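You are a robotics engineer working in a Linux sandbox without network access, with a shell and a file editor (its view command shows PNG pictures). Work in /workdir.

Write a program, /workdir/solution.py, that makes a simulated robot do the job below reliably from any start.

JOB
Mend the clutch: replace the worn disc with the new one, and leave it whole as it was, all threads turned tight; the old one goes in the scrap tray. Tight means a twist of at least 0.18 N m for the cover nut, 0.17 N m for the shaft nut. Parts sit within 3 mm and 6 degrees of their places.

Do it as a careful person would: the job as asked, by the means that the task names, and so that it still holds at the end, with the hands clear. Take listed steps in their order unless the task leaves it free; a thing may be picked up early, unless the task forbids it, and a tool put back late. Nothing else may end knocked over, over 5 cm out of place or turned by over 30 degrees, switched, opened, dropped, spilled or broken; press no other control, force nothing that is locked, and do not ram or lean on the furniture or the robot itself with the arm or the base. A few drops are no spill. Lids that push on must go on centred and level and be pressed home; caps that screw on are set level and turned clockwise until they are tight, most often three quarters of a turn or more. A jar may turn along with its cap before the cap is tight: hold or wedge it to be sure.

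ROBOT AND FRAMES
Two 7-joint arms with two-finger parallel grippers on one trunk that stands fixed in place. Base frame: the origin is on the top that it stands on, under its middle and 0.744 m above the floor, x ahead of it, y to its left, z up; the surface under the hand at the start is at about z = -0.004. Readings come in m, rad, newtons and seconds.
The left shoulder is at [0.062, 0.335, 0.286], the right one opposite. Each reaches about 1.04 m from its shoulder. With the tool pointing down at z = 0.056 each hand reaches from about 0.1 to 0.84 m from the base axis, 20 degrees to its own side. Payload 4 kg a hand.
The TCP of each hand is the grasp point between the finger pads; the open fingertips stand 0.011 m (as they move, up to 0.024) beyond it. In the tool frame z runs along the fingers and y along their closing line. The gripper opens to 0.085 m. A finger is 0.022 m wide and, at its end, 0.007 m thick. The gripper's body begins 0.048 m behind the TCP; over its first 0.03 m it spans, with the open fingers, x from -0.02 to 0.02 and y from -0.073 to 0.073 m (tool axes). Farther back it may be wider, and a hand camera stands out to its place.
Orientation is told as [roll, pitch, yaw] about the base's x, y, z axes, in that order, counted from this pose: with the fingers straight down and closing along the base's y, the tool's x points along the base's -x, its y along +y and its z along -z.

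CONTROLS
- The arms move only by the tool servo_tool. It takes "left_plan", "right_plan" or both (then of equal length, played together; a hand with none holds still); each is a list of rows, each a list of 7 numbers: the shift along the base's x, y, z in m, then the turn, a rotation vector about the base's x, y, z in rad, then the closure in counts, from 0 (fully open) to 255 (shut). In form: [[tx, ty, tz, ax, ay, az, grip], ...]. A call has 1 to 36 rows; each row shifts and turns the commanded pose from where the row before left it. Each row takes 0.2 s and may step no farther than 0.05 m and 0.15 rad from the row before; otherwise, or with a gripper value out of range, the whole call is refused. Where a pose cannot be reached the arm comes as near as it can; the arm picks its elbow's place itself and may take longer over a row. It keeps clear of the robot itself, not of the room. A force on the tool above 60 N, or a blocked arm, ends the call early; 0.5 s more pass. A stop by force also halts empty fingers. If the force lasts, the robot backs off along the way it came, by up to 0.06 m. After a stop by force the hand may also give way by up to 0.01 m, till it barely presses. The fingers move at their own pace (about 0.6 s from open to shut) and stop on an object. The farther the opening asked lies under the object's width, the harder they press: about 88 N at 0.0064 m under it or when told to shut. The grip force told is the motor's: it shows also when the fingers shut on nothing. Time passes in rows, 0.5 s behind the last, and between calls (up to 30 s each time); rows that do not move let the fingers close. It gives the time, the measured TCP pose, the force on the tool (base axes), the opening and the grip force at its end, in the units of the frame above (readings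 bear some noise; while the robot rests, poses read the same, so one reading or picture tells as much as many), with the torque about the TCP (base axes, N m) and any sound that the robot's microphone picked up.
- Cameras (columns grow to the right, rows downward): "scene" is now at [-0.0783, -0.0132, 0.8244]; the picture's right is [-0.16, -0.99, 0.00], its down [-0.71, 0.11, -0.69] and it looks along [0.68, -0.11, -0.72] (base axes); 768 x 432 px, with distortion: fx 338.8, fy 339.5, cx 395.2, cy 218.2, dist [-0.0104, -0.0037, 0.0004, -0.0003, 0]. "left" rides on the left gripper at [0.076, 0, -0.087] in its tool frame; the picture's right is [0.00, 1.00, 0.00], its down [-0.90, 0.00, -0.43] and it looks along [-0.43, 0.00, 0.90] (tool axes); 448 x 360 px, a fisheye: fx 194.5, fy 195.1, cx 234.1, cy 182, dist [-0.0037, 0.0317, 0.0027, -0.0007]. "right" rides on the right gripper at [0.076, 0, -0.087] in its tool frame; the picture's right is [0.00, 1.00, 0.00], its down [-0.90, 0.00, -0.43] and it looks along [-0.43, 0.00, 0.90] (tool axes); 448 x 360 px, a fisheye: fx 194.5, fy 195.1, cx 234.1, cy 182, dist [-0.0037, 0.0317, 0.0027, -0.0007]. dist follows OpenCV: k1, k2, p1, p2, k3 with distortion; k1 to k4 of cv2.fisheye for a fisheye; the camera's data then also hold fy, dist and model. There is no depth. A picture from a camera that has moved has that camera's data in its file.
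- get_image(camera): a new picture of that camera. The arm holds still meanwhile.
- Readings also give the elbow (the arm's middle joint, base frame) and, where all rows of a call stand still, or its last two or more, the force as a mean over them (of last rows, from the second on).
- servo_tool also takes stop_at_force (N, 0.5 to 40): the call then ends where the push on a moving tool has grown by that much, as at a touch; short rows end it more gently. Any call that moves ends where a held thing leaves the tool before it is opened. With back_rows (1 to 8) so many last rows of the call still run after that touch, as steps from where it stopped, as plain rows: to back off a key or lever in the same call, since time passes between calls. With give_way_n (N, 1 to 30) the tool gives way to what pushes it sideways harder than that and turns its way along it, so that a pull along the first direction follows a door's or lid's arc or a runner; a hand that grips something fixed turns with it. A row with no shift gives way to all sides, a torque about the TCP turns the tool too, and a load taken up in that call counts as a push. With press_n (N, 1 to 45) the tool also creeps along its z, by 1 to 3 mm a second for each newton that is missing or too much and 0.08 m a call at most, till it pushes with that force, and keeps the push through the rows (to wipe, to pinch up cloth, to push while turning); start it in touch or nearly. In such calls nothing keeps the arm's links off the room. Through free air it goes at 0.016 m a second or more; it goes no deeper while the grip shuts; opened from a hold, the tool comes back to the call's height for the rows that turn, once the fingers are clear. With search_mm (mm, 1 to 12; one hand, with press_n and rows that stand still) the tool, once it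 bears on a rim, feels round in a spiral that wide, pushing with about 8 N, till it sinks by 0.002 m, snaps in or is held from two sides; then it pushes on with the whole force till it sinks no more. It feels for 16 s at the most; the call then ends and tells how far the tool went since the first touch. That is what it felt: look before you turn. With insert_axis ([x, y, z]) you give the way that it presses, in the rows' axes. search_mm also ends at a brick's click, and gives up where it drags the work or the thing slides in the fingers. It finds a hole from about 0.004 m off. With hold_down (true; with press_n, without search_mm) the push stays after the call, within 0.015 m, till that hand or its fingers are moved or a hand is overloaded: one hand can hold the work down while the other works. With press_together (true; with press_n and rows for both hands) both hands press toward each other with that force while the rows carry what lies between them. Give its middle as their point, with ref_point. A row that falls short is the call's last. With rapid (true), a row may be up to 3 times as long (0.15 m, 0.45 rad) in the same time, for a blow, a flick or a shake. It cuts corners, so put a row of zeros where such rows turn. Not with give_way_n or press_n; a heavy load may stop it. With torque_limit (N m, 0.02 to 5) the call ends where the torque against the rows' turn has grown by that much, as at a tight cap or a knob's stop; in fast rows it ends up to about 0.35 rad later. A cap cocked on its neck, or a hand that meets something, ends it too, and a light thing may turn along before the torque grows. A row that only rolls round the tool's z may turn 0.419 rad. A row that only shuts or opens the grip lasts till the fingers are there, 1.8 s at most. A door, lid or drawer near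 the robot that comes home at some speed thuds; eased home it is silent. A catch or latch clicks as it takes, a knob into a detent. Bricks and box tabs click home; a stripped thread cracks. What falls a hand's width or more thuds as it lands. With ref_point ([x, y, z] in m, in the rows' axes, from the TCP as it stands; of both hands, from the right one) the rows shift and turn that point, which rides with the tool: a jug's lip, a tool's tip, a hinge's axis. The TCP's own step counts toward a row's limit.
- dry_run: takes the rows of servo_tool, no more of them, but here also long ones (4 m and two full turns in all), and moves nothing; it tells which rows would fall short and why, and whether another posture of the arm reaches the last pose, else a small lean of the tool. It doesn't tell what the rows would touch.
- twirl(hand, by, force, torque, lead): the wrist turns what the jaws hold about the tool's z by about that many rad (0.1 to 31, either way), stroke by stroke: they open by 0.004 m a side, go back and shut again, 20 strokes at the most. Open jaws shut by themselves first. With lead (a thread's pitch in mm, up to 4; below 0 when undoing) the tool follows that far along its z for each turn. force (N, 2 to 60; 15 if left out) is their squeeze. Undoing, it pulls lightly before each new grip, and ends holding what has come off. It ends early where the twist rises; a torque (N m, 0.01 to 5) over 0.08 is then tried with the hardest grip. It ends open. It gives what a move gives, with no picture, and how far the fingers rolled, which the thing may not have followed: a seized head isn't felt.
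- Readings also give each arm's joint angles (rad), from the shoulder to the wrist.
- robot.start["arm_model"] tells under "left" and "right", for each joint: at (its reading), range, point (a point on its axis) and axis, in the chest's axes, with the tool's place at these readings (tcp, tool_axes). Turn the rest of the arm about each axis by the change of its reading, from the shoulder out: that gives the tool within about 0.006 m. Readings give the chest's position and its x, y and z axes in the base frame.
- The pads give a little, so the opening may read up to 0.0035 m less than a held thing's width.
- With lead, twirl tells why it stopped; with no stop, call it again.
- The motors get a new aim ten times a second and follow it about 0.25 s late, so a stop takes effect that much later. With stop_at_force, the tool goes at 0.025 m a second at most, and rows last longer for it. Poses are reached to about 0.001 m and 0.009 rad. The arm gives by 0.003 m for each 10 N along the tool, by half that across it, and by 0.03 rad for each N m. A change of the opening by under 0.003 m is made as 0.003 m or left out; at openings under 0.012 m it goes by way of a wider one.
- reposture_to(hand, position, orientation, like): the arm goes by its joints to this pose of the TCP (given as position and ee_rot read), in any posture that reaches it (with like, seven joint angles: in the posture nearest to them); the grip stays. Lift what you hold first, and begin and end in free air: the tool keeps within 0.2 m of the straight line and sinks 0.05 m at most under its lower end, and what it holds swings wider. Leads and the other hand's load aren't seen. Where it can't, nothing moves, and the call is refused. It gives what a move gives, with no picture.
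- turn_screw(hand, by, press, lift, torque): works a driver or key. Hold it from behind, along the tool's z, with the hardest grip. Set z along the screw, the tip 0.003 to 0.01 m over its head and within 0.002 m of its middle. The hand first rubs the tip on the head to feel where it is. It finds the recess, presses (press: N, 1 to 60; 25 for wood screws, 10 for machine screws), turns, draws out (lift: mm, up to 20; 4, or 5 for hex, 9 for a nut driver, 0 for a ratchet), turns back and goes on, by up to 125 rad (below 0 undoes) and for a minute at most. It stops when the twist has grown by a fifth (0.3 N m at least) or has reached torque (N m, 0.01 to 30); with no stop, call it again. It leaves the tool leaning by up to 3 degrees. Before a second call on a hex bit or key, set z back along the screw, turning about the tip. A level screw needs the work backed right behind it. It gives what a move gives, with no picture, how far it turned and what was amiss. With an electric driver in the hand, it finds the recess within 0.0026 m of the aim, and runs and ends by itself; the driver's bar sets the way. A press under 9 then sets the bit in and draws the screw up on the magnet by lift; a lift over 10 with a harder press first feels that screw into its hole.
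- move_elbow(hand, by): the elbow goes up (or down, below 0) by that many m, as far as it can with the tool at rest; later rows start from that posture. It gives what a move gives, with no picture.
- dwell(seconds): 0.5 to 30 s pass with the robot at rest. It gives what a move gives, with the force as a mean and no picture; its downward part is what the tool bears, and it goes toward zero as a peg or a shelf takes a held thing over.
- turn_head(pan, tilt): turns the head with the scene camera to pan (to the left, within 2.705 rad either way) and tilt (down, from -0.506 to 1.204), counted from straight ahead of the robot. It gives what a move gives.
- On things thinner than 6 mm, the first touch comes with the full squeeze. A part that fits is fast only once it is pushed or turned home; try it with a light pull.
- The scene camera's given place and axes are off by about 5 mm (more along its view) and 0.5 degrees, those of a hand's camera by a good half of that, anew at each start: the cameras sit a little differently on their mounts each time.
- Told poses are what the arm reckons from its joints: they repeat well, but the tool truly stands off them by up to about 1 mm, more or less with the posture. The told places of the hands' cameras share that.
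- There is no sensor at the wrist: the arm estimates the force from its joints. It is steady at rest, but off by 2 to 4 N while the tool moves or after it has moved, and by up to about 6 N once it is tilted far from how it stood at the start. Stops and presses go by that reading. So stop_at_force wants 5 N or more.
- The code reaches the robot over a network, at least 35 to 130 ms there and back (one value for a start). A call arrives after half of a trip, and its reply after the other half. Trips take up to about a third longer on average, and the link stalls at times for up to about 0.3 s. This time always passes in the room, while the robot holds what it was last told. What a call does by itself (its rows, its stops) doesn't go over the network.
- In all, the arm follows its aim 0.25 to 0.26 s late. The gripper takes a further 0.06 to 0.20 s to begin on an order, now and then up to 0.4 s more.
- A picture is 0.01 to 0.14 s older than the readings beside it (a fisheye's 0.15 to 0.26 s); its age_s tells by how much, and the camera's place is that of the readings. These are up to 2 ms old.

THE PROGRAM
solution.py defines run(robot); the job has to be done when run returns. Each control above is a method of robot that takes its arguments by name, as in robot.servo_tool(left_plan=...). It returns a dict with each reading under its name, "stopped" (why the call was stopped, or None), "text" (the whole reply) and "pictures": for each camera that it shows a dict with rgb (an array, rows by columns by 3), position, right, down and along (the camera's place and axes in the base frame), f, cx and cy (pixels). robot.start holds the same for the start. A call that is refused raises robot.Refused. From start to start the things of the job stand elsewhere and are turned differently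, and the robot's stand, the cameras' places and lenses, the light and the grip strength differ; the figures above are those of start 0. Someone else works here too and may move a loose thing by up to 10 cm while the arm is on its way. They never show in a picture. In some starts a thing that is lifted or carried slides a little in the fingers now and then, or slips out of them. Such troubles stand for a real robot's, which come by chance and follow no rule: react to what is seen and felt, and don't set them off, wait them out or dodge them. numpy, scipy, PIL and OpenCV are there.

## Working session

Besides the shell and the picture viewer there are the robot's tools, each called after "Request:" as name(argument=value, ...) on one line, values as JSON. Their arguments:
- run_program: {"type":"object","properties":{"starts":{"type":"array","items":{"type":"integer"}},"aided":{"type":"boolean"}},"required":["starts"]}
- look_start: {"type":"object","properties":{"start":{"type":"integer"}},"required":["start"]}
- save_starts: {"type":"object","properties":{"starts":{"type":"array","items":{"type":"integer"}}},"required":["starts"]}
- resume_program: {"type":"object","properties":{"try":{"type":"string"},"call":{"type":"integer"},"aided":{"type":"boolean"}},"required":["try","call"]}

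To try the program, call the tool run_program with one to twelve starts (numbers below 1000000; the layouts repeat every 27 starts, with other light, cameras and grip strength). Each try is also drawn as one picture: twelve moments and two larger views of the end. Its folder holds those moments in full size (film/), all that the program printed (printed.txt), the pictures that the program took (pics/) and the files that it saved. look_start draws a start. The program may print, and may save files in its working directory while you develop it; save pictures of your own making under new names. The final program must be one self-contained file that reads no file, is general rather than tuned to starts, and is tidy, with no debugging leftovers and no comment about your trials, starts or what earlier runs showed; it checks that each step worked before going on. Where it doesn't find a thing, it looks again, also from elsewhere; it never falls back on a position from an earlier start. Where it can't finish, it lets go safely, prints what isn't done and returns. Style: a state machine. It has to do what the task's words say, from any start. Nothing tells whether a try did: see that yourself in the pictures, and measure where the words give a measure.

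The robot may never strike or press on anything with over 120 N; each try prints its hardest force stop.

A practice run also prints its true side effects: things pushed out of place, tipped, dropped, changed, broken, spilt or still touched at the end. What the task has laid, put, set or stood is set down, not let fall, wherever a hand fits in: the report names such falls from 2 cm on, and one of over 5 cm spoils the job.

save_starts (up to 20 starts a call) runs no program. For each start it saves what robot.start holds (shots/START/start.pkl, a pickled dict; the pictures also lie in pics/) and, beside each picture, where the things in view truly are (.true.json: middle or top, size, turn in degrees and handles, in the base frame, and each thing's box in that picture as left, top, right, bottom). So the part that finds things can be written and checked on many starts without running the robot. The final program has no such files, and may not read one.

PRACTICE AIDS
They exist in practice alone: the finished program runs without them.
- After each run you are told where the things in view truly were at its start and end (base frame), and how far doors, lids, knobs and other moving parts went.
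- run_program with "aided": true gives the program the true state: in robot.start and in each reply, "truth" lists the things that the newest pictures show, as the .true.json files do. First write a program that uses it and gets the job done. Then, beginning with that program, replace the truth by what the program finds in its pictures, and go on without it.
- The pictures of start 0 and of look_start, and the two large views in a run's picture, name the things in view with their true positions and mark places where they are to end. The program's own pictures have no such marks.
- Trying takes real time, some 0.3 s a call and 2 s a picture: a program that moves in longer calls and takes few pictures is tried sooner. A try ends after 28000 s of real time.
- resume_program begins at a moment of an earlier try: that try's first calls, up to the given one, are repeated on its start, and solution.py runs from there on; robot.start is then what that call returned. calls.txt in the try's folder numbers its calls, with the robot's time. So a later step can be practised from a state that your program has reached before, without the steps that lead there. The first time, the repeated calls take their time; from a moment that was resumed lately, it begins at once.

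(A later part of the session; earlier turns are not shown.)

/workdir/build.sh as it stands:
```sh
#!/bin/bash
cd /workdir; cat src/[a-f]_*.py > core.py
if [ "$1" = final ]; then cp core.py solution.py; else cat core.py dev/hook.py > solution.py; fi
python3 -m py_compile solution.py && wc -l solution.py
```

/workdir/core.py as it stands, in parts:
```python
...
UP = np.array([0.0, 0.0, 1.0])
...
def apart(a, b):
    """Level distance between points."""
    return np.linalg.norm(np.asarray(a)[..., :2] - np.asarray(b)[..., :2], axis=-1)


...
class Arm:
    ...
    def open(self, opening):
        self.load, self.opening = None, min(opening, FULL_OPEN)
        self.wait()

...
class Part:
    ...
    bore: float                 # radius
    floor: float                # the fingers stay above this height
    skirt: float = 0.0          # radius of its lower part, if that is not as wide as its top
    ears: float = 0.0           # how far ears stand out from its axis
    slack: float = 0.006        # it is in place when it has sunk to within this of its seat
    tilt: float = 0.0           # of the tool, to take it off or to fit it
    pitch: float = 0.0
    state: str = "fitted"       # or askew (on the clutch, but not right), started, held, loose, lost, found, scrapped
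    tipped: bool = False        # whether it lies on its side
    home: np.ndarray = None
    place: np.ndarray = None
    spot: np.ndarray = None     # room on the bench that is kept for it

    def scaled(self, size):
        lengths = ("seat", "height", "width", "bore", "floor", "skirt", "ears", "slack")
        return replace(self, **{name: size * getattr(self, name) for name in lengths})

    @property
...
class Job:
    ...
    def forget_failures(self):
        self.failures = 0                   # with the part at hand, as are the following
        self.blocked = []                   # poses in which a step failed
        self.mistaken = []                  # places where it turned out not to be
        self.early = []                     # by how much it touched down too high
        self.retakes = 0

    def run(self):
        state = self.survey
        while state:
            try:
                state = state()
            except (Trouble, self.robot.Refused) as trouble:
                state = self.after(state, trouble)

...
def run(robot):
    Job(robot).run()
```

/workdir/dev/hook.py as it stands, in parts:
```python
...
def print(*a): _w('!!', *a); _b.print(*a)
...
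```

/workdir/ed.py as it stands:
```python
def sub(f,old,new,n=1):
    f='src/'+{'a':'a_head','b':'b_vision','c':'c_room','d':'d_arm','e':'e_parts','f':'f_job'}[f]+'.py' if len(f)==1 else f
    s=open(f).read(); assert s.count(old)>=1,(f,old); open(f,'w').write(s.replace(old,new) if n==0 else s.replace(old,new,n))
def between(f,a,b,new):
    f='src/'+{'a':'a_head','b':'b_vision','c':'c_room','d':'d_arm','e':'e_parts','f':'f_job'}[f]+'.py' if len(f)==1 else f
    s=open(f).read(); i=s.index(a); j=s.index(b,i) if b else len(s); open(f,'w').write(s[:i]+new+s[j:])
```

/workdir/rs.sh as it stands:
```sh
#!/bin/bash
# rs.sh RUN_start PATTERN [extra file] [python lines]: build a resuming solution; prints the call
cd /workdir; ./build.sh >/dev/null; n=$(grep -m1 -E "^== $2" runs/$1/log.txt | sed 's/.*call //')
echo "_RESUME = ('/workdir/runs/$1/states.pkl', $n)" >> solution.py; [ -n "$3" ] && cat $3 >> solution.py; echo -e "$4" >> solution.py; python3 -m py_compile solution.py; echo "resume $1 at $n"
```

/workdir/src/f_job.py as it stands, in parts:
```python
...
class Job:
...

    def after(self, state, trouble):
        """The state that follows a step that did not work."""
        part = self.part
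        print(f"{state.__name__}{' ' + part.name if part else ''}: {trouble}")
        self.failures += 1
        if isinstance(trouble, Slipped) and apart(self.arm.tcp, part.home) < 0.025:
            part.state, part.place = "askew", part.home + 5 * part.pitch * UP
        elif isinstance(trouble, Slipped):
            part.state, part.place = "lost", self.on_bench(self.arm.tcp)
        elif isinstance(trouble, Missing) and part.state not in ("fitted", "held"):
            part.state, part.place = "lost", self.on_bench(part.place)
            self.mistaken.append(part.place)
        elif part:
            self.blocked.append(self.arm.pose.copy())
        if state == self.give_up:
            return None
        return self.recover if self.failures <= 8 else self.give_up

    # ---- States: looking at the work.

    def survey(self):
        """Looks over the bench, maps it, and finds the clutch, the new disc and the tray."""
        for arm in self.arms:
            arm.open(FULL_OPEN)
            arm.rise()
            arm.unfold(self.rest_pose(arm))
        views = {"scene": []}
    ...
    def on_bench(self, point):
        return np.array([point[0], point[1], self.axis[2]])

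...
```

```bash
cd /workdir && sed -n 401,830p src/f_job.py
```

```text
        pose = self.best_pose(part, (self.worker, part.tilt), place)[0]
        if part.ears:
            pose[5] = self.roll_along(self.stud_angle, pose)
        return pose

    def clear_height(self, part, pose):
        """The TCP's height at which the held part is just clear of what it goes on."""
        top = part.seat + 0.012 if part in self.cover_nuts else SHAFT_TOP * self.size
        return self.axis[2] + top + 0.01 + part.grasp(np.zeros(3), pose[3], pose[4])[2]

    def over_clutch(self, pose, part):
        """The pose above pose in which hand and part can move across the clutch."""
        height = self.axis[2] + NUT_TOP * self.size + 0.012 + part.grasp(np.zeros(3), pose[3], pose[4])[2]
        return self.worker.drawn_in(changed(pose, height - pose[2]))

    def reach_in(self, part, pose):
        """Brings the open fingers around a part on the clutch."""
        arm = self.worker
        arm.open(part.width + (0.01 if part.pitch else 0.014))
        if apart(arm.pose, pose) > 0.002 or abs(arm.pose[2] - pose[2]) > 0.01:
            self.travel(arm, self.over_clutch(pose, part))
            if part.state != "askew":
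                arm.line(changed(pose, part.height - part.floor + 0.005))
        return self.lower_to(pose)

    def lower_to(self, pose):
        """Lowers the open fingers to pose, or to just above what they meet. Returns the pose they get to."""
        arm = self.arm
        if arm.creep(pose[2]) and arm.pose[2] > pose[2] + 0.001:
            pose = changed(pose, arm.pose[2] + 0.0015 - pose[2])
            self.blocked.append(pose)
            arm.line(pose)
        return pose

    def withdraw(self):
        """Raises the hand from a part: over the clutch, clear of it."""
        arm = self.arm
        height = arm.pose[2] + 0.03
        if apart(arm.pose, self.axis) < 0.12:
            height = max(self.over_clutch(arm.pose, self.part)[2], arm.pose[2])
        arm.line(arm.drawn_in(changed(arm.pose, min(0.03, height - arm.pose[2]))), step=0.02)
        arm.line(arm.drawn_in(changed(arm.pose, height - arm.pose[2])), step=0.02)

    def feel_height(self, expected):
        """The height of what is under the finger tips, by touch."""
        arm = self.worker
        tips = finger_tip(arm.reading("opening"))
        if not arm.creep(expected + tips - 0.013):
            raise Trouble("nothing is felt where it should be")
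        height = arm.tcp[2] - tips
        arm.line(changed(arm.pose, 0.004))
        return height

    def roll_range(self, pose):
        """How far the hand can roll both ways at a nut."""
        limits = []
        for end in (-ROLL, ROLL):
            rolls = np.linspace(pose[5], end, 15)
            poses = np.array([rolled(changed(pose, 0.01), roll) for roll in rolls])
            free = np.cumprod(self.room.clearance(self.worker, poses, POSTS) > 0).sum()
            limits.append(rolls[max(free - 1, 3)])
        return limits

    def comes_free(self):
        """Whether the gripped nut follows a light pull."""
        arm, start = self.worker, self.worker.tcp[2]
        pull = max(start + 0.003 - arm.aim[2], 0.0025)
        arm.nudge(pull)
        if arm.tcp[2] - start > 0.0016:
            return True
        arm.nudge(-pull)
        return False

    def unscrew(self, nut, pose):
        """Turns the gripped nut until it comes free, and ends holding it."""
        arm = self.worker
        low, high = self.roll_range(pose)
        for _ in range(int(1.5 * THREAD / (high - low)) + 1):
            arm.grip(nut.width, HARD)
            turn = high - arm.pose[5]
            rise = nut.pitch * turn / (2 * np.pi)
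            arm.roll(turn, rise)
            pose[2] += rise
            nut.place[2] += rise
            before = arm.tcp[2]
            if self.comes_free():
                nut.place[2] += arm.tcp[2] - before
                return
            arm.open(nut.width + 0.009)
            arm.roll(low - high)
            arm.line(rolled(pose, low))
        raise Trouble("it does not come off")

    def stroke(self, nut, start, turn, squeeze):
        """Turns a nut clockwise once, the fingers slipping on it when it is tight. Returns the twist."""
        arm = self.worker
        if arm.opening < nut.width:
            arm.open(nut.width + 0.009)
        if abs(start[5] - arm.pose[5]) > 0.1:
            arm.roll(start[5] - arm.pose[5])
        arm.line(start)
        arm.grip(nut.width, squeeze)
        arm.roll(-turn, -nut.pitch * turn / (2 * np.pi))
        loaded = arm.reading("torque")[2]
        arm.open(nut.width + 0.009)
        return loaded - arm.reading("torque")[2]

    def sink_into_place(self, part, pose):
        """Lowers the held part to its seat, or a nut to its thread, feeling for the way where it catches."""
        arm = self.worker
        for attempt in range(6):
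            arm.creep(pose[2] - 0.006)
            left = arm.pose[2] - pose[2]
            if left < part.slack:
                return
            if part.ears and left < 0.02 and attempt % 2 == 0:
                self.wiggle()
            else:
                arm.feel_for_hole()
        raise Trouble("it does not go into place")

    def wiggle(self):
        """Turns the cover to and fro under a light push, until its ears drop over the studs."""
        arm = self.worker
        start, middle = arm.tcp[2], arm.pose[5]
        arm.nudge(-0.003)
        for turn in (0.012, -0.012, 0.025, -0.025, 0.04, -0.04, 0.055, -0.055, 0.0):
            arm.roll(middle + turn - arm.pose[5], step=0.008)
            if start - arm.tcp[2] > 0.0015:
                return

    def find_thread(self, nut, pose):
        """Turns a nut that rests on its stud, without letting go, until the thread holds it."""
        arm = self.worker
        low, high = self.roll_range(pose)
        for attempt in range(5):
            arm.nudge(0.001)
            arm.roll(high - arm.pose[5])
            arm.creep(pose[2])
            if attempt % 2:
                arm.feel_for_hole()
            arm.nudge(-0.0015)
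            arm.roll(low - arm.pose[5], -nut.pitch * (high - low) / (2 * np.pi))
            if not self.comes_free():
                return
        raise Trouble("the thread does not take")

    # ---- Steps with a part in the fingers.

    def centre_on(self, part, pose):
        """Grips across and then along: this centres a loose part, and tells where a fixed one is."""
        arm, pose = self.arm, pose.copy()
        opening = arm.opening
        for roll in (-np.pi / 2, 0.0):
            arm.open(opening)
            arm.line(changed(pose, roll=roll))
            arm.grip(part.width, FIRM)
            closing = arm.axes[:2, 1]
            pose[:2] += closing * ((arm.tcp - pose[:3])[:2] @ closing)
        part.place[:2] = pose[:2]
        return pose

    def take_hold(self, part, arm, tilt):
        """Notes how the gripped part sits in the fingers."""
        self.grasp, arm.load, part.state = (arm, tilt), part.width, "held"
        self.offset = arm.axes.T @ (part.place - arm.tcp)
        self.marked = self.seen_in_hand(self.look(arm))
        if tilt:
            self.offset = self.marked * [1, 0, 1]

    def seen_in_hand(self, view):
        arm = self.arm
        return arm.axes.T @ (view.fit_circles(arm.tcp + arm.axes @ self.offset, self.part.circles, 0.008) - arm.tcp)

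    def set_down(self, pose, slack):
        """Lowers the held part until it stands, lets go and draws back.

        An early touch means that something lies there, or, if it comes as early elsewhere,
        that the part has slid down in the fingers.
        """
        part, arm = self.part, self.arm
        arm.line(changed(pose, 0.028), step=0.012)
        if not arm.creep(pose[2] - 0.012, force=6):
            raise Trouble("nothing is felt under it")
        early = arm.pose[2] - pose[2]
        if early > slack and not any(abs(early - before) < 0.002 for before in self.early):
            self.early.append(early)
            raise Trouble("it touches down too early")
        part.place = self.on_bench(arm.tcp + arm.axes @ self.offset)
        arm.open(part.width + 0.014)
        part.state = "loose"
        self.withdraw()

    # ---- Looking.

    def look(self, arm):
        view = arm.look()
        view.name_colours(self.green[arm.side])
        return view

    def tour(self, arm, stops):
        """Pictures from above the clutter at stops, which are mirrored for the right arm."""
        views = []
        for x, y in stops:
            self.fly(arm, arm.drawn_in(arm.facing([x, y * np.sign(arm.shoulder[1]), 0.38], 0.55)))
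            views.append(arm.look())
        self.fly(arm, self.rest_pose(arm))
        return views

    def inspect(self, part, view):
        """Sees from close by where exactly a loose part is, and how it lies."""
        grid = level_grid(part.place, part.radius + 0.04, part.radius + 0.04, 0.002)
        too_far = 2.0 * (apart(grid, part.place) > 0.018)
        part.tipped = False
        place, score = match_rings([view], part.rings, grid, too_far)
        if part in self.cover_nuts and shows_sleeve(view, place, part) != part.on_its_head:
            part.note_turned_over()
            place, score = match_rings([view], part.rings, grid, too_far)
        place = view.fit_circles(place, part.circles, 0.005)
        if part.small and (score < 0.62 or view.edge_strength(place[None], part.circles)[0] < 0.38):
            if part.on_its_head:
                part.note_turned_over()
            part.tipped = True
            place, score = match_rings([view], part.rings, grid, too_far)
        if score < (1.0 if part.tipped else 0.62):
            raise Missing("it is not where it was")
        part.place = place

    def likeness(self, part, views, grid):
        """How much the part seems to lie at each place of a grid where nothing else is known to be."""
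        scores = []
        for lying in part.attitudes:
            bench = np.max([ring_scores([view], [("bench", 1.0, *lying.face)], grid) for view in views], axis=0)
            was_there = (ring_scores(self.views, lying.rings, grid) > 0.6) & (part is not self.new_disc)
            scores.append(ring_scores(views, lying.rings, grid) - np.maximum(bench - 0.6, 0)
                          - 0.5 * was_there - 0.1 * lying.tipped)
        taken, hemmed_in = self.room_around(part, grid) < 0.004, self.room.gap(grid + 0.03 * UP) < 0.005
        return np.max(scores, axis=0) - 2.0 * taken - 0.25 * hemmed_in

    def look_for(self, likeness, around):
        """The place of a thing near around, looked for from ever more sides."""
        views, grid = [], level_grid(around, 0.6, 0.6, 0.003)
        for x, y in SEARCH:
            point = np.clip(around + (x, y, 0), [0.25, -0.8, -1], [0.9, 0.8, 1])
            arm = self.arm
            if not arm.load:
                if apart(point, arm.shoulder) > apart(point, self.other(arm).shoulder) + 0.15:
                    arm = self.use(self.other(arm))
                arm.open(FULL_OPEN)
            self.travel(arm, arm.viewpoint(point))
            views.append(self.look(arm))
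            scores = likeness(views, grid) - 0.25 * apart(grid, around)
            scores -= sum(0.15 * (apart(grid, place) < 0.015) for place in self.mistaken)
            if len(views) > 1 and scores.max() > 1.12 - 0.07 * len(views):
                return grid.reshape(-1, 3)[scores.argmax()]
        raise Trouble("it is nowhere to be seen")

    # ---- Planning.

    def on_bench(self, point):
        return np.array([point[0], point[1], self.axis[2]])

    def columns(self, but=None, clutch=True):
        """The tall things that are not in the map."""
        x, y, z = self.axis
        columns = POSTS + [(x, y, 0.03, z + 0.145 * self.size), (x, y, 0.095, z + 0.077 * self.size)] * clutch
        for part in self.parts:
            place = part.place if part.state == "loose" else part.spot
            if part is not but and part.height > 0.03 and place is not None:
                columns.append((*place[:2], part.width / 2, z + part.height))
        return columns

    def best_pose(self, part, grasp, places, as_now=False):
        """For each place, the roomiest pose in which grasp holds the part there, and its cost.

        With as_now, the hand keeps its heading if it can.
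        """
        arm, tilt = grasp
        places = np.asarray(places)
        poses = part.grasp(places[..., None, :], arm.azimuth(places)[..., None] + SWINGS * (tilt != 0), tilt)
        poses[..., 5] = np.clip(SWINGS, -1.3, 2.2) * (tilt == 0)
        trials = [poses] + [arm.drawn_in(changed(poses, rise)) for rise in (HOVER, 0.12, 0.18)]
        trials += [changed(poses, roll=-np.pi / 2)] * (tilt == 0)
        on_bench = bool(np.all(places[..., 2] < self.axis[2] + 0.02))
        room = self.room.clearance(arm, np.stack(trials), self.columns(but=part, clutch=on_bench)).min(0)
        if on_bench and (part.ears or not part.flared):
            outermost = max(part.ears - 0.008, part.radius + 0.011) * unit(poses[..., 3] + poses[..., 5] + np.pi / 2)
            free = np.minimum(*(self.room_around(part, places[..., None, :] + way * outermost) for way in (-1, 1)))
            room = np.minimum(room, 2 * free - 0.03 if part.ears else free + 0.008)
        cost = np.maximum(GOOD_CLEARANCE - room, 0) ** 2 / GOOD_CLEARANCE + 0.002 * (abs(SWINGS) + abs(tilt - part.tilt))
        for pose in self.blocked:
            cost = cost + 0.012 * ((apart(poses, pose) < 0.02) & (abs(poses - pose)[..., 3:] @ [1, 3, 1] < 0.6))
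        if as_now:
            cost = cost + 0.05 * abs(poses - arm.pose)[..., 3:].sum(-1)
        best = cost.argmin(-1)[..., None]
        return np.take_along_axis(poses, best[..., None], -2)[..., 0, :], np.take_along_axis(cost, best, -1)[..., 0]

    def room_around(self, part, points):
        """How far it is from points on the bench, or in the tray, to anything but the part."""
        gaps = [self.room.free_radius(points), abs(self.tray.gap(points))]
        gaps += [box_gap(points, self.axis, self.stud_angle, half_sides) for half_sides in FOOTPRINT * self.size]
        gaps += [apart(points, other.place) - other.radius
                 for other in self.parts if other is not part and other.state == "loose"]
        return np.min(gaps, axis=0)

    def gap_to_parts(self, part, spots):
        """The gap between the part at spots and the other parts, or the room that is kept for them."""
        gaps = [apart(spots, self.axis) - 0.1 * self.size]
        for other in self.parts:
            place = other.place if other.state == "loose" else other.spot
            if other is not part and place is not None:
                gaps.append(apart(spots, place) - other.extent)
        return np.min(gaps, axis=0) - part.extent

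    def free_spots(self, part):
        """Places on the bare bench with room for the part and for fingers around it."""
        spots = level_grid([0.56, 0.0, self.axis[2]], 0.44, 0.8, 0.02).reshape(-1, 3)
        margin = 0.012 if part.flared else 0.026
        return spots[(self.room.free_radius(spots) > max(part.radius + 0.012, 0.045))
                     & (self.tray.gap(spots) > part.extent + margin) & (self.gap_to_parts(part, spots) > margin)]

    def spot_costs(self, part, grasp, spots):
        arm, tilt = grasp
        costs = np.full(len(spots), np.inf)
        near = apart(spots, arm.shoulder) < REACH[1] - 0.012 + WRIST_TO_TCP * abs(np.sin(tilt))
        costs[near] = self.best_pose(part, grasp, spots[near])[1] if near.any() else []
        for pose in self.blocked:
            costs += 0.1 * (apart(spots, pose) < part.extent + 0.05)
        cramped = np.maximum(0.065 - self.room.free_radius(spots), 0)
        crowded = np.maximum(0.06 - self.gap_to_parts(part, spots), 0) * (not part.flared)
        hidden = np.maximum(0.06 - self.room.gap(np.linspace(spots, self.axis, 12) + 0.16 * UP).min(0), 0)
        return costs + 0.012 * apart(spots, self.axis) + 0.5 * cramped + 0.03 * crowded + 0.2 * hidden

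    def parking_spot(self, part, grasp):
        spots = self.free_spots(part)
        shared = apart(spots, self.other(grasp[0]).shoulder) < 0.95      # kept free for handing over
        costs = self.spot_costs(part, grasp, spots) + 0.01 * shared * (grasp[0] is self.worker)
        if grasp != (self.worker, part.tilt):
            costs += np.minimum(self.spot_costs(part, (self.worker, part.tilt), spots), 2 * RELAY)
        if min(costs, default=np.inf) > TOO_COSTLY:
            raise Trouble("there is no room to put it down")
        return spots[costs.argmin()]

    def grasp_for(self, part):
        """The best grasp to pick a part up with, given what is to be done with it."""
        costs, wanted = self.grasp_costs(part, part.place), self.agenda[0][1]
        if part.tipped or part.on_its_head or wanted == "loose":
            costs += [0.02 * (tilt != 0 and part.tipped) + 0.01 * (arm is not self.worker) for arm, tilt in self.grasps]
            cost, grasp = costs.min(), self.grasps[costs.argmin()]
        else:
            cost, grasp, _ = self.route(part, costs, wanted)
        if cost > TOO_COSTLY:
            raise Missing("it is out of reach")
        return grasp

    def grasp_costs(self, part, place):
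        return np.array([self.best_pose(part, grasp, place)[1] for grasp in self.grasps])

    def only(self, grasp):
        return np.array([0.0 if other == grasp else np.inf for other in self.grasps])

    def route(self, part, starts, wanted):
        """How to get a part fitted or scrapped, given the cost of having it in each grasp.

        Returns the cost, the grasp, and the spot where it is to be put down for another grasp, if it is.
        """
        ends = self.grasp_costs(part, self.tray.middle) if wanted == "scrapped" else self.only((self.worker, part.tilt))
        onward, spots = ends, self.free_spots(part)
        toll = RELAY * (1 if part.tilt else 3)
        if (starts + ends).min() > toll and len(spots):
            there = np.array([self.spot_costs(part, grasp, spots) for grasp in self.grasps])
            for _ in range(2):
                by_spot = there + (there + onward[:, None]).min(0) + toll
                onward = np.minimum(ends, by_spot.min(1))
        best = (starts + onward).argmin()
        spot = None if onward[best] == ends[best] else spots[by_spot[best].argmin()]
        return starts[best] + onward[best], self.grasps[best], spot

    # ---- Travelling.

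    def other(self, arm):
        return self.arms[1 - self.arms.index(arm)]

    def use(self, arm):
        """Makes way for an arm."""
        if self.arm is not arm:
            self.rest(self.other(arm))
        self.arm = arm
        return arm

    @staticmethod
    def rest_pose(arm):
        aside = 0.53 * unit(1.15 * np.sign(arm.shoulder[1]))
        return arm.facing(arm.shoulder * [1, 1, 0] + aside + SAFE_HEIGHT * UP, 0.3)

    def rest(self, arm):
        if apart(arm.pose, self.rest_pose(arm)) > 0.02:
            self.travel(arm, self.rest_pose(arm))

    @staticmethod
    def fly(arm, goal):
        """Moves above all clutter."""
        for leg in arm.legs(goal, max(arm.pose[2], goal[2])):
            arm.follow(leg)
        arm.raise_elbow()

    def travel(self, arm, goal):
        """Goes to a pose by the lowest way that keeps clear of things."""
        arm.raise_elbow()
        if arm.twisted:
            self.fly(arm, arm.drawn_in(changed(arm.pose, SAFE_HEIGHT - arm.pose[2])))
            arm.unfold(self.rest_pose(arm))
        load = None
        if arm.load:
            load = (self.part.extent, self.part.grasp(np.zeros(3), 0.0, self.grasp[1])[2])
        lowest, columns, ways = max(arm.pose[2], goal[2]), self.columns(but=self.part), []
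        for height in np.arange(lowest, max(lowest, SAFE_HEIGHT) + 0.001, 0.025):
            legs = arm.legs(goal, height)
            room = self.room.clearance(arm, np.vstack(legs + [goal[None]]), columns, load)
            ways.append(((np.maximum(GOOD_CLEARANCE - room, 0) ** 2).sum() + 0.004 * height, room.min(), legs))
        _, room, legs = min(ways, key=lambda way: way[0])
        if room < -0.5:
            raise Trouble("there is no way for the arm")
        for leg in legs:
            arm.follow(leg)
            arm.raise_elbow()


def run(robot):
    Job(robot).run()
```

```bash
cd /workdir && tail -12 solution.py && cat dev/hook.py && cat br.sh lg.sh
```

```text
_run = run
def run(robot):
    r = _Robot(robot); _J[0] = J = Job(r)
    if '_RESUME' in globals(): _restore(J, *_RESUME); J.survey = J.choose
    try: _MAIN(J) if '_MAIN' in globals() else J.run()
    except Exception: _w(_tb.format_exc()); raise
    finally: _pk.dump((dict(robot.start, pictures=None), _rec), open('rec.pkl', 'wb')); _pk.dump(_states, open('states.pkl', 'wb'))
_RESUME = ('/workdir/runs/024_start75/states.pkl', 325)

def _MAIN(J):
    J.agenda = J.agenda[:globals().get('_N', 1)]; J.run()



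# ======== development hook ========
import builtins as _b, pickle as _pk, time as _time, traceback as _tb
_log = open('log.txt', 'w'); _rec = []; _J = [None]; _T = {}
np.set_printoptions(suppress=True, linewidth=200)
def _w(*a): _b.print(*a, file=_log, flush=True)
def print(*a): _w('!!', *a); _b.print(*a)
def _mm(v): return '[' + ' '.join('%.1f' % (1000 * x) for x in np.ravel(v)) + ']'
def _truth(name, near=None):
    ts = [t for t in _T.get('now', []) if t['name'] == name and 'centre' in t]
    if not ts: return ''
    t = min(ts, key=lambda t: apart(t['centre'], near)) if near is not None else ts[0]
    return 'T%s y%s t%s' % ('[%.0f %.0f %.0f]' % tuple(1000 * x for x in [*t['centre'][:2], t['foot_top_z'][0]]), int(t['yaw']), t.get('tilt'))
_NAMES = {'pulley': 'belt pulley', 'spacer': 'spacer collar', 'cover': 'clutch cover', 'spring': 'clutch spring'}
class _Robot:
    def __init__(s, r): s.r = r; s.start = r.start; s.Refused = r.Refused; s.n = 0; s.t = 0; s.pics = 0; s.tr = ''
    def __getattr__(s, name):
        def call(**k):
            s.n += 1
            if '_inject' in globals(): _inject(name, k)
            try: o = getattr(s.r, name)(**k)
            except s.r.Refused as e: _w('#%d REFUSED' % s.n, name, e); s.n -= 1; raise
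            if o.get('truth'): _T['now'] = o['truth']
            _rec.append((name, k, {a: ({c: {x: cv2.imencode('.png', y)[1] if x == 'rgb' else y for x, y in p.items()} for c, p in b.items()} if a == 'pictures' else b) for a, b in o.items()}))
            J = _J[0]
            if name == 'get_image':
                s.pics += 1; _w('#%d pic %d %s' % (s.n, s.pics, k['camera'])); return o
            s.t = o['time_s']
            h = 'left' if 'left_plan' in k else 'right' if 'right_plan' in k else k.get('hand')
            if h:
                plan = np.array(k.get(h + '_plan', [[0] * 7])); opt = ' '.join('%s=%s' % (a[:6], b) for a, b in k.items() if 'plan' not in a and name == 'servo_tool') + name * (name != 'servo_tool')
                tr = _truth(_NAMES.get(J.part.name, J.part.name), o[h + '_position']) if J and J.part else ''
                ex = {a: b for a, b in o.items() if not a.startswith(('left', 'right', 'chest', 'head', 'stopped')) and a not in ('text', 'truth', 'pictures', 'time_s', 'stopped') and b}
                d = plan[:, :3].sum(0); d = _mm(d) if abs(d[:2]).max() > 5e-4 else 'z%.1f' % (1000 * d[2]) if abs(d[2]) > 1e-4 else ''
                _w(' '.join(('#%d %s %s %s %s> %s F%.0f,%.0f,%.0f Tz%.2f w%.1f g%.0f %s %s %s' % (s.n, h[0], d, 'r%.2f' % plan[:, 5].sum() if abs(plan[:, 5].sum()) > .004 else '', opt, _mm(o[h + '_position']), *o[h + '_force'], o[h + '_torque'][2], o[h + '_opening'] * 1000, o[h + '_finger_force'], tr if tr != s.tr else '', (o['stopped'] or '').replace(' (%s hand)' % h, '').replace('the force on the tool changed by as much as was asked', 'TOUCH').split('; the commanded')[0][:150], ex or '')).split())); s.tr = tr
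            return o
        return call
_states = {}
def _dump(J, state):
    if not J.agenda: return
    d = {k: v for k, v in J.__dict__.items() if not callable(v) and k not in ('robot', 'room', 'arms', 'grasps', 'views', 'worker', 'arm', 'parts', 'agenda', 'part', 'grasp', 'new_disc')}
    d['tray'] = J.tray.__dict__
    _states[J.robot.n] = _pk.dumps((d, [{k: v for k, v in a.__dict__.items() if k not in ('robot', 'reply')} for a in J.arms], [p.__dict__ for p in J.parts],
        [(J.parts.index(p), s) for p, s in J.agenda], J.parts.index(J.part), J.arms.index(J.worker), J.arms.index(J.arm), J.grasp and (J.arms.index(J.grasp[0]), J.grasp[1])))
    if 'views' not in _states:
        _states['views'] = [(dict(v.lens, rgb=cv2.imencode('.png', v.lens['rgb'])[1]), cv2.imencode('.png', v.seen)[1]) for v in J.views]
def _restore(J, path, call):
    S = _pk.load(open(path, 'rb')); d, arms, parts, agenda, part, worker, arm, grasp = _pk.loads(S[call]); J.__dict__.update(d)
    J.tray = Tray(**J.tray) if isinstance(J.tray, dict) else Tray(J.tray, J.tray_side)
    for a, x in zip(J.arms, arms): a.__dict__.update(x)
    J.parts = [p.scaled(J.size) for p in STACK + [NEW_DISC]]
    for p, x in zip(J.parts, parts): p.__dict__.update({k: v for k, v in x.items() if k in ('state', 'home', 'place', 'spot', 'tipped') or k in ('width', 'skirt') and x['skirt'] or not hasattr(p, k)})
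    J.new_disc = J.parts[-1]; J.agenda = [(J.parts[i], s) for i, s in agenda]; J.part = J.parts[part]; J.worker = J.arms[worker]; J.arm = J.arms[arm]; J.grasp = grasp and (J.arms[grasp[0]], grasp[1])
    n = (len(S['views']) - 2) // 2
    for (lens, seen), cam in zip(S['views'], ['scene'] * 2 + ['left'] * n + ['right'] * n):
        v = View(dict(lens, rgb=cv2.imdecode(lens['rgb'], 1))); v.seen = cv2.imdecode(seen, 0); v.name_colours(J.green[cam]); J.views.append(v)
    J.tray.yaw = fit_tray(min(J.views[2:], key=lambda v: apart(v.origin, J.tray.middle)), J.tray.middle, [J.tray.side]).yaw; J.room = Room(J.views, S['known']); J.robot.n = call
_room_init = Room.__init__
def _room(self, views, known): _states['known'] = _pk.loads(_pk.dumps(known)); _room_init(self, views, known)
Room.__init__ = _room
def _state(f):
    def g(self):
        _w('== %s %s t=%.0f call %d' % (f.__name__, self.part.name if self.part else '', self.robot.t, self.robot.n))
        _dump(self, f.__name__)
        r = f(self)
        if f.__name__ == 'survey': _w('  found', _mm(self.axis), _mm(self.new_disc.place), self.tray)
        if f.__name__ == 'measure': _w('  size %.3f' % self.size, _mm(self.axis), _mm(self.worker.camera_error), [_mm(p.home[:2]) for p in self.cover_nuts])
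        return r
    g.__name__ = f.__name__
    return g
for _n in 'survey measure take_off pick_up stand_up turn_over deliver park scrap fit retake tighten search recover finish give_up'.split() + list(globals().get('_MORE', [])):
    if hasattr(Job, _n): setattr(Job, _n, _state(getattr(Job, _n)))
def _show(owner, name, fmt):
    f = getattr(owner, name) if owner else globals()[name]
    def g(*a, **k):
        r = f(*a, **k); _w('  ..', name, fmt(r, a)); return r
    setattr(owner, name, g) if owner else globals().__setitem__(name, g)
_show(Job, 'seen_in_hand', lambda r, a: _mm(r) + ' offset ' + _mm(a[0].offset))
_show(Job, 'centre_on', lambda r, a: _mm(r[:3]) + ' from ' + _mm(a[2][:3]))
_show(Job, 'stroke', lambda r, a: '%.2f' % r)
_show(Job, 'feel_height', lambda r, a: _mm([r - a[1]]))
_show(None, 'lies_in_tray', lambda r, a: r)
_show(Job, 'inspect', lambda r, a: _mm(a[1].place) + ' edge %.2f' % a[2].edge_strength(a[2].fit_circles(a[1].place, a[1].circles, .005)[None], a[1].circles)[0] + ' TIPPED' * a[1].tipped + ' HEAD' * a[1].on_its_head)
_show(Job, 'roll_range', lambda r, a: np.round(r, 1))
_show(Job, 'route', lambda r, a: (round(float(r[0]), 3), r[1][0].side, r[1][1], None if r[2] is None else _mm(r[2])))
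_show(Job, 'parking_spot', lambda r, a: (a[1].name, _mm(r[:2])))
_show(None, 'match_rings', lambda r, a: _mm(r[0]) + ' %.2f' % r[1])
_show(None, 'adjust', lambda r, a: _mm(r[0]) + ' %.2f' % r[2])
_show(None, 'fit_tray', lambda r, a: r)
_show(None, 'find_ear_holes', lambda r, a: '%.2f deg off' % np.degrees(r - a[2]))
_run = run
def run(robot):
    r = _Robot(robot); _J[0] = J = Job(r)
    if '_RESUME' in globals(): _restore(J, *_RESUME); J.survey = J.choose
    try: _MAIN(J) if '_MAIN' in globals() else J.run()
    except Exception: _w(_tb.format_exc()); raise
    finally: _pk.dump((dict(robot.start, pictures=None), _rec), open('rec.pkl', 'wb')); _pk.dump(_states, open('states.pkl', 'wb'))
#!/bin/bash
# brief: states, findings, truths and touches
grep -E '^(==|!!|Trace|[A-Za-z]*Error|  File)|\.\. |T\[|TOUCH|DROP' $(ls -d runs/$1* | tail -1)/log.txt | grep -v '^== deliver' | sed 's/ F[-0-9,]* Tz[-0-9.]*//; s/stopped in row//; s/^\(#[0-9]* .\).*> /\1 /' | cut -c1-130 | sed -n "${2:-1},${3:-90}p"
#!/bin/bash
# lg.sh run start [from-pattern] [n]: brief log, or the lines after a pattern
f=$(ls -d runs/*$1_start$2 | tail -1)/log.txt
if [ -z "$3" ]; then grep -E '^(==|!!|Trace|[A-Za-z]*Error|  File)' $f | grep -v '^== deliver' | sed 's/^== //; s/ t=/ /; s/ call / #/' | tr '\n' ';' | cut -c1-3500; echo
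else grep -m${5:-1} -A${4:-30} -E "$3" $f | tail -n $((${4:-30}+1)) | sed "s/{'stopped.*//" | cut -c1-200; fi
```

Request:
resume_program(try="024_start75", call=325, aided=true)

```text
start 75: the program ran to its end; ended at 598 s after 33 calls; force stops 0; side effects: none; picture: runs/026_start75/film.png
truly, at the start (base frame, m): new disc middle [0.194, 0.151, 0.009], turned 49.0 degrees; clutch cover middle [0.313, 0.399, 0.067], turned -94.0 degrees; belt pulley middle [0.313, 0.399, 0.11], turned -94.0 degrees; cover nut middle [0.318, 0.473, 0.06], turned -94.0 degrees; cover nut middle [0.308, 0.324, 0.06], turned -94.0 degrees; shaft nut middle [0.313, 0.399, 0.126], turned -94.0 degrees; scrap tray top [0.162, -0.076, 0.003], turned -31.0 degrees; leaflet middle [0.428, 0.02, 0.135], turned 86.0 degrees; leaflet middle [0.531, 0.454, 0.135], turned -94.0 degrees; scrap tray middle [0.162, -0.076, 0.01], turned -31.0 degrees; felt washer middle [0.665, -0.066, 0.017], turned 86.0 degrees; eyelet bar middle [0.655, 0.134, 0.008], turned 86.0 degrees; felt washer middle [0.662, -0.122, 0.017], turned 86.0 degrees
truly, at the end (base frame, m): new disc middle [0.194, 0.151, 0.009], turned 49.0 degrees; clutch cover middle [0.313, 0.399, 0.067], turned -94.0 degrees; spacer collar middle [0.22, 0.7, 0.005], turned 33.0 degrees; belt pulley middle [0.12, 0.701, 0.007], turned 48.0 degrees; cover nut middle [0.181, 0.661, 0.011], turned 70.0 degrees; cover nut middle [0.308, 0.324, 0.06], turned -94.0 degrees; shaft nut middle [0.141, 0.62, 0.006], turned -124.0 degrees; scrap tray top [0.162, -0.076, 0.003], turned -31.0 degrees; overlock cone middle [0.239, 0.925, 0.046], turned -94.0 degrees; overlock cone middle [0.143, 0.842, 0.046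], turned -94.0 degrees; overlock cone middle [0.149, 0.931, 0.046], turned -94.0 degrees; leaflet middle [0.524, -0.909, 0.135], turned 86.0 degrees
The new disc is in, the nuts are tight and the worn disc lies in the scrap tray.
```

```bash
cd /workdir && ./br.sh 026
```

```text
  .. fit_tray Tray(middle=array([ 0.15441154, -0.06966025, -0.00127386]), side=np.float64(0.16000000000000003), yaw=np.float64(1.0
== search cover nut t=0 call 325
#326 l [306.1 510.3 180.4] w85.2 g0 T[240 517 -9] y52 t59
== pick_up cover nut t=565 call 335
  .. match_rings [239.0 516.2 -1.3] 1.07
  .. match_rings [239.0 518.2 -1.3] 1.20
  .. inspect [239.0 518.2 -1.3] edge 0.30 TIPPED
== stand_up cover nut t=580 call 345
#346 l [236.4 522.7 26.8] w19.6 g33 T[241 515 -1] y140 t91
#347 l [236.2 522.3 48.0] w19.6 g33 T[241 515 20] y140 t91
== retake cover nut t=582 call 347
  .. parking_spot ('cover nut', '[180.0 660.0]')
== park cover nut t=582 call 347
#348 l [236.3 522.5 47.7] w19.6 g33 T[241 515 19] y140 t91
#349 l [236.1 522.4 79.9] w19.6 g33 T[241 515 52] y140 t91
#350 l [236.0 522.3 79.5] w19.6 g33 T[241 515 51] y139 t91
#351 l [179.9 661.1 79.2] w19.6 g33 T[179 658 47] y-114 t91
#352 l [180.0 659.5 53.2] w19.6 g33 T[179 656 21] y-113 t91
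#353 l [180.6 659.6 28.4] w19.6 g32 T[180 657 -4] y-112 t91  7: TOUCH
#354 l [180.5 659.6 28.3] w38.0 g0 T[181 661 -2] y70 t90
== finish cover nut t=594 call 356
!! The new disc is in, the nuts are tight and the worn disc lies in the scrap tray.
```

```bash
cd /workdir && cat > dev/refit.py <<'EOF'

def _MAIN(J):
    J.agenda = [(J.part, 'fitted')]; J.forget_failures(); J.run()
EOF
./rs.sh 026_start75 'finish' dev/refit.py
```

```text
resume 026_start75 at 356
```

Request:
resume_program(try="026_start75", call=356, aided=true)

```text
start 75: the program ran to its end; ended at 1112 s after 302 calls; force stops 0; side effects: none; picture: runs/027_start75/film.png
truly, at the start (base frame, m): new disc middle [0.194, 0.151, 0.009], turned 49.0 degrees; clutch cover middle [0.313, 0.399, 0.067], turned -94.0 degrees; belt pulley middle [0.313, 0.399, 0.11], turned -94.0 degrees; cover nut middle [0.318, 0.473, 0.06], turned -94.0 degrees; cover nut middle [0.308, 0.324, 0.06], turned -94.0 degrees; shaft nut middle [0.313, 0.399, 0.126], turned -94.0 degrees; scrap tray top [0.162, -0.076, 0.003], turned -31.0 degrees; leaflet middle [0.428, 0.02, 0.135], turned 86.0 degrees; leaflet middle [0.531, 0.454, 0.135], turned -94.0 degrees; scrap tray middle [0.162, -0.076, 0.01], turned -31.0 degrees; felt washer middle [0.665, -0.066, 0.017], turned 86.0 degrees; eyelet bar middle [0.655, 0.134, 0.008], turned 86.0 degrees; felt washer middle [0.662, -0.122, 0.017], turned 86.0 degrees
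truly, at the end (base frame, m): new disc middle [0.194, 0.151, 0.009], turned 49.0 degrees; clutch cover middle [0.313, 0.399, 0.067], turned -94.0 degrees; spacer collar middle [0.22, 0.7, 0.005], turned 33.0 degrees; belt pulley middle [0.121, 0.701, 0.007], turned 48.0 degrees; cover nut middle [0.318, 0.473, 0.06], turned -119.0 degrees; cover nut middle [0.308, 0.324, 0.06], turned -94.0 degrees; shaft nut middle [0.141, 0.62, 0.006], turned -124.0 degrees; scrap tray top [0.162, -0.076, 0.003], turned -31.0 degrees; square mast middle [0.346, 0.878, 0.105], turned -94.0 degrees; overlock cone middle [0.233, 0.835, 0.046], turned -94.0 degrees; overlock cone middle [0.239, 0.925, 0.046], turned -94.0 degrees; overlock cone middle [0.143, 0.842, 0.046], turned -94.0 degrees; overlock cone middle [0.149, 0.931, 0.046], turned -94.0 degrees; mast block middle [0.346, 0.878, 0.012], turned -94.0 degrees; leaflet middle [0.524, -0.909, 0.135], turned 86.0 degrees
pick_up cover nut: it is not where it was
The new disc is in, the nuts are tight and the worn disc lies in the scrap tray.
```

```bash
cd /workdir && ./br.sh 027
```

```text
  .. fit_tray Tray(middle=array([ 0.15441154, -0.06966025, -0.00127386]), side=np.float64(0.16000000000000003), yaw=np.float64(1.0
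== pick_up cover nut t=0 call 356
#357 l [180.0 660.1 58.0] w85.2 g0 T[181 661 -2] y70 t90
  .. match_rings [180.7 660.2 -1.3] 0.75
  .. match_rings [180.7 658.2 -1.3] 0.77
  .. match_rings [174.7 658.2 -1.3] 1.04
  .. inspect [174.7 658.2 -1.3] edge 0.33 TIPPED
== stand_up cover nut t=604 call 364
#365 l [174.8 658.1 24.7] w19.6 g33 T[177 663 -3] y62 t89
#366 l [174.8 658.0 24.7] w40.0 g0 T[175 660 -3] y-109 t90
#368 l [175.0 658.1 24.7] w23.7 g46 T[174 658 -4] y-109 t90
#369 l [174.5 658.0 45.3] w23.7 g46 T[174 658 17] y-109 t90
== retake cover nut t=611 call 369
  .. parking_spot ('cover nut', '[180.0 660.0]')
== park cover nut t=611 call 369
#370 l [174.3 658.3 350.3] w23.7 g46 T[174 658 322] y-109 t90
#371 l [166.9 667.9 350.3] w23.7 g46 T[179 661 331] y163 t159
#372 l [167.0 667.4 349.8] w23.7 g45 T[179 661 330] y163 t159
#373 l [167.3 667.5 73.5] w23.7 g46 T[179 661 54] y163 t159
#375 l [167.6 667.1 47.5] w23.7 g46 T[179 661 28] y163 t159
#376 l [167.7 667.8 19.2] w23.7 g46 T[179 661 -1] y163 t159  9: TOUCH
== pick_up cover nut t=629 call 379
  .. route (0.0, 'left', 0.0, None)
  .. match_rings [178.9 667.4 -1.3] 0.71
  .. match_rings [176.9 663.4 -1.3] 0.78
  .. inspect [177.7 665.2 -1.3] edge 0.62 HEAD
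#391 l [178.0 665.6 34.1] w12.7 g44 T[178 666 -1] y161 t180
  .. centre_on [177.9 665.6 33.9] from [177.7 665.2 33.9]
  .. seen_in_hand [1.1 0.3 34.9] offset [-0.2 -0.0 34.9]
#397 l [178.3 665.6 53.8] w12.7 g44 T[178 665 19] y161 t180
== turn_over cover nut t=657 call 397
#398 l [178.1 664.7 459.9] w12.7 g44 T[178 664 425] y161 t180
#399 l [449.7 199.4 459.6] w12.7 g43 T[449 199 425] y71 t179
#400 l [450.6 0.4 460.1] w12.7 g44 T[450 -25 448] y26 t90
#401 l [449.9 -0.3 460.1] w12.7 g44 T[449 -26 448] y51 t90
#402 r [278.2 -817.8 419.7] w40.0 g0 T[450 -26 448] y64 t90
#403 r [278.6 -818.9 459.3] w40.0 g0 T[450 -26 448] y67 t90
#404 r [448.3 -171.1 460.0] w40.0 g0 T[450 -26 448] y64 t90
#405 r [448.8 -170.7 460.0] w40.0 g0 T[450 -26 448] y60 t90
#407 r [449.7 -51.9 460.8] w24.1 g55 T[449 -26 448] y63 t90
#408 l [450.6 -0.2 459.7] w27.6 g0 T[449 -25 448] y65 t90
#409 l [450.5 -0.2 459.7] w44.9 g0 T[449 -25 448] y64 t90
#410 l [450.1 120.0 460.2] w44.9 g0 T[449 -25 448] y65 t90
#411 l [279.4 818.4 460.1] w44.9 g0 T[308 324 50] y-94 t0
== retake cover nut t=699 call 412
  .. parking_spot ('cover nut', '[180.0 60.0]')
== park cover nut t=699 call 412
#413 r [449.5 -51.4 460.5] w24.1 g55 T[449 -25 448] y63 t90
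#414 r [180.0 59.7 460.1] w24.1 g55 T[180 60 425] y-106 t1
#415 r [180.1 59.6 87.9] w24.1 g54 T[180 59 52] y-107 t0
#416 r [180.3 59.9 60.8] w24.1 g55 T[180 60 26] y-107 t0
#417 r [180.5 60.2 34.0] w24.1 g55 T[180 60 -1] y-107 t0  8: TOUCH
== pick_up cover nut t=714 call 420
  .. route (0.002, 'left', 0.0, None)
#424 l [278.3 818.0 420.0] w84.8 g0 T[308 324 50] y-94 t0
#425 l [179.8 60.0 419.9] w84.8 g0 T[180 60 -1] y-107 t0
#426 l [181.7 58.8 89.0] w84.8 g0 T[234 28 -1] y-105 t0
  .. match_rings [162.5 60.3 -1.3] -0.30
  .. match_rings [162.5 60.3 -1.3] -0.30
!! pick_up cover nut: it is not where it was
== recover cover nut t=739 call 429
== search cover nut t=742 call 431
== pick_up cover nut t=753 call 441
  .. match_rings [236.5 30.3 -1.3] 1.20
  .. inspect [234.2 28.4 -1.3] edge 0.56
#455 l [234.5 28.1 33.8] w24.1 g43 T[235 28 -1] y-105 t0
  .. centre_on [234.5 28.1 33.5] from [234.2 28.4 33.5]
  .. seen_in_hand [0.3 0.1 35.1] offset [-0.0 -0.1 35.1]
#458 l [234.5 28.5 53.1] w24.1 g44 T[235 28 18] y-105 t0
  .. route (0.0, 'left', 0.0, None)
== fit cover nut t=779 call 458
#459 l [234.2 28.3 355.0] w24.1 g44 T[234 28 320] y-105 t0
#460 l [336.5 442.9 354.1] w24.1 g43 T[337 443 319] y162 t0
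#461 l [317.4 472.6 353.4] w24.1 g44 T[318 472 318] y-176 t0
#462 l [317.0 472.8 179.6] w24.1 g44 T[317 473 144] y-176 t0
#463 l [317.1 472.8 179.7] w24.1 g44 T[317 472 145] y-176 t0
  .. seen_in_hand [0.5 0.3 35.1] offset [-0.0 -0.1 35.1]
#465 l [317.4 472.6 100.0] w24.1 g43 T[318 472 65] y-176 t0
#466 l [317.6 473.1 90.7] w24.1 g44 T[318 473 55] y-176 t0  4: TOUCH
  .. roll_range [0.4 2.9]
#467 l [317.6 473.1 90.7] w24.1 g44 T[318 473 56] y-176 t0
#468 l [317.7 472.7 91.1] w24.1 g44 T[318 473 56] y-135 t0
#469 l [318.1 473.0 90.8] w24.1 g44 T[318 473 55] y-135 t0  2: TOUCH
#471 l [317.7 472.9 90.4] w24.1 g44 T[318 473 55] y80 t0
== tighten cover nut t=804 call 473
  .. roll_range [0.4 2.9]
#478 l [317.5 473.0 85.3] w24.1 g27 T[318 473 55] y-65 t0
  .. stroke -0.01
#483 l [317.4 472.8 86.4] w23.7 g27 T[318 473 54] y150 t0
  .. stroke -0.04
```

```bash
cd /workdir && ./br.sh 027 91 200 | sed 's/^#[0-9]* l \[[^]]*\]//' | tr '\n' ' ' | sed 's/  */ /g; s/T\[318 473 //g' | cut -c1-2500
```

```text
 w24.1 g27 54] y5 t0 .. stroke -0.01 w23.7 g27 54] y-141 t0 .. stroke -0.01 w24.1 g27 53] y74 t0 .. stroke 0.01 w24.1 g27 53] y-71 t0 .. stroke 0.02 w24.1 g27 53] y144 t0 .. stroke -0.05 w24.1 g27 52] y-2 t0 .. stroke -0.01 w24.1 g27 52] y-147 t0 .. stroke -0.01 w24.1 g27 51] y68 t0 .. stroke 0.17 w24.1 g28 51] y-77 t0 .. stroke 0.02 w24.1 g27 51] y138 t0 .. stroke -0.01 w23.7 g28 50] y-7 t0 .. stroke 0.00 w24.1 g27 50] y-8 t0 w23.7 g28 50] y-98 t0 .. stroke 0.15 w24.1 g28 50] y-99 t0 .. stroke 0.12 w24.1 g28 50] y-100 t0 .. stroke 0.13 .. stroke -0.01 w24.1 g28 50] y-101 t0 .. stroke 0.12 w24.1 g26 50] y-102 t0 .. stroke 0.10 w24.1 g25 50] y-103 t0 .. stroke 0.15 .. stroke 0.14 .. stroke 0.07 w24.1 g27 50] y-104 t0 .. stroke 0.20 .. stroke 0.15 .. stroke 0.21 w24.1 g44 50] y-108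 t0 .. stroke 0.22 w24.1 g43 50] y-109 t0 .. stroke 0.19 w24.1 g44 50] y-110 t0 .. stroke 0.14 w24.1 g44 50] y-111 t0 .. stroke 0.16 .. stroke 0.24 w24.1 g56 50] y-116 t0 .. stroke 0.36 w24.1 g55 50] y-117 t0 .. stroke 0.32 w24.1 g56 50] y-118 t0 .. stroke 0.27 .. stroke 0.40 w24.1 g56 50] y-119 t0 .. stroke 0.38 w12.3 g0 5: TOUCH .. feel_height [0.4] == finish cover nut t=1105 call 655 !! The new disc is in, the nuts are tight and the worn disc lies in the scrap tray. 
```

```bash
cd /workdir && cat ed.py && python3 - <<'EOF'
exec(open('ed.py').read())
sub('e', '''    tipped: bool = False        # whether it lies on its side
''', '''    troubled: bool = False      # whether a step with it has failed, so that it may lie any way
    tipped: bool = False        # whether it lies on its side
''')
between('f', '    def after(self, state, trouble):', '    # ---- States: looking', '''    def after(self, state, trouble):
        """The state that follows a step that did not work."""
        print(f"{state.__name__}{' ' + self.part.name if self.part else ''}: {trouble}")
        self.failures += 1
        if self.part:
            self.note_trouble(self.part, trouble)
        if state == self.give_up:
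            return None
        return self.recover if self.failures <= PATIENCE else self.give_up

    def note_trouble(self, part, trouble):
        """Notes what a failure tells about the part at hand."""
        part.troubled = True
        if isinstance(trouble, Slipped) and apart(self.arm.tcp, part.home) < 0.025:
            part.state, part.place = "askew", part.home + 5 * part.pitch * UP
        elif isinstance(trouble, Slipped):
            part.state, part.place = "lost", self.on_bench(self.arm.tcp)
        elif isinstance(trouble, Missing) and part.state not in ("fitted", "held"):
            part.state, part.place = "lost", self.on_bench(part.place)
            self.mistaken.append(part.place)
        else:
            self.blocked.append(self.arm.pose.copy())

''')
EOF
sed -n 36,66p src/f_job.py
```

```text
def sub(f,old,new,n=1):
    f='src/'+{'a':'a_head','b':'b_vision','c':'c_room','d':'d_arm','e':'e_parts','f':'f_job'}[f]+'.py' if len(f)==1 else f
    s=open(f).read(); assert s.count(old)>=1,(f,old); open(f,'w').write(s.replace(old,new) if n==0 else s.replace(old,new,n))
def between(f,a,b,new):
    f='src/'+{'a':'a_head','b':'b_vision','c':'c_room','d':'d_arm','e':'e_parts','f':'f_job'}[f]+'.py' if len(f)==1 else f
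    s=open(f).read(); i=s.index(a); j=s.index(b,i) if b else len(s); open(f,'w').write(s[:i]+new+s[j:])
        self.blocked = []                   # poses in which a step failed
        self.mistaken = []                  # places where it turned out not to be
        self.early = []                     # by how much it touched down too high
        self.retakes = 0

    def run(self):
        state = self.survey
        while state:
            try:
                state = state()
            except (Trouble, self.robot.Refused) as trouble:
                state = self.after(state, trouble)

    def after(self, state, trouble):
        """The state that follows a step that did not work."""
        print(f"{state.__name__}{' ' + self.part.name if self.part else ''}: {trouble}")
        self.failures += 1
        if self.part:
            self.note_trouble(self.part, trouble)
        if state == self.give_up:
            return None
        return self.recover if self.failures <= PATIENCE else self.give_up

    def note_trouble(self, part, trouble):
        """Notes what a failure tells about the part at hand."""
        part.troubled = True
        if isinstance(trouble, Slipped) and apart(self.arm.tcp, part.home) < 0.025:
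            part.state, part.place = "askew", part.home + 5 * part.pitch * UP
        elif isinstance(trouble, Slipped):
            part.state, part.place = "lost", self.on_bench(self.arm.tcp)
        elif isinstance(trouble, Missing) and part.state not in ("fitted", "held"):
```

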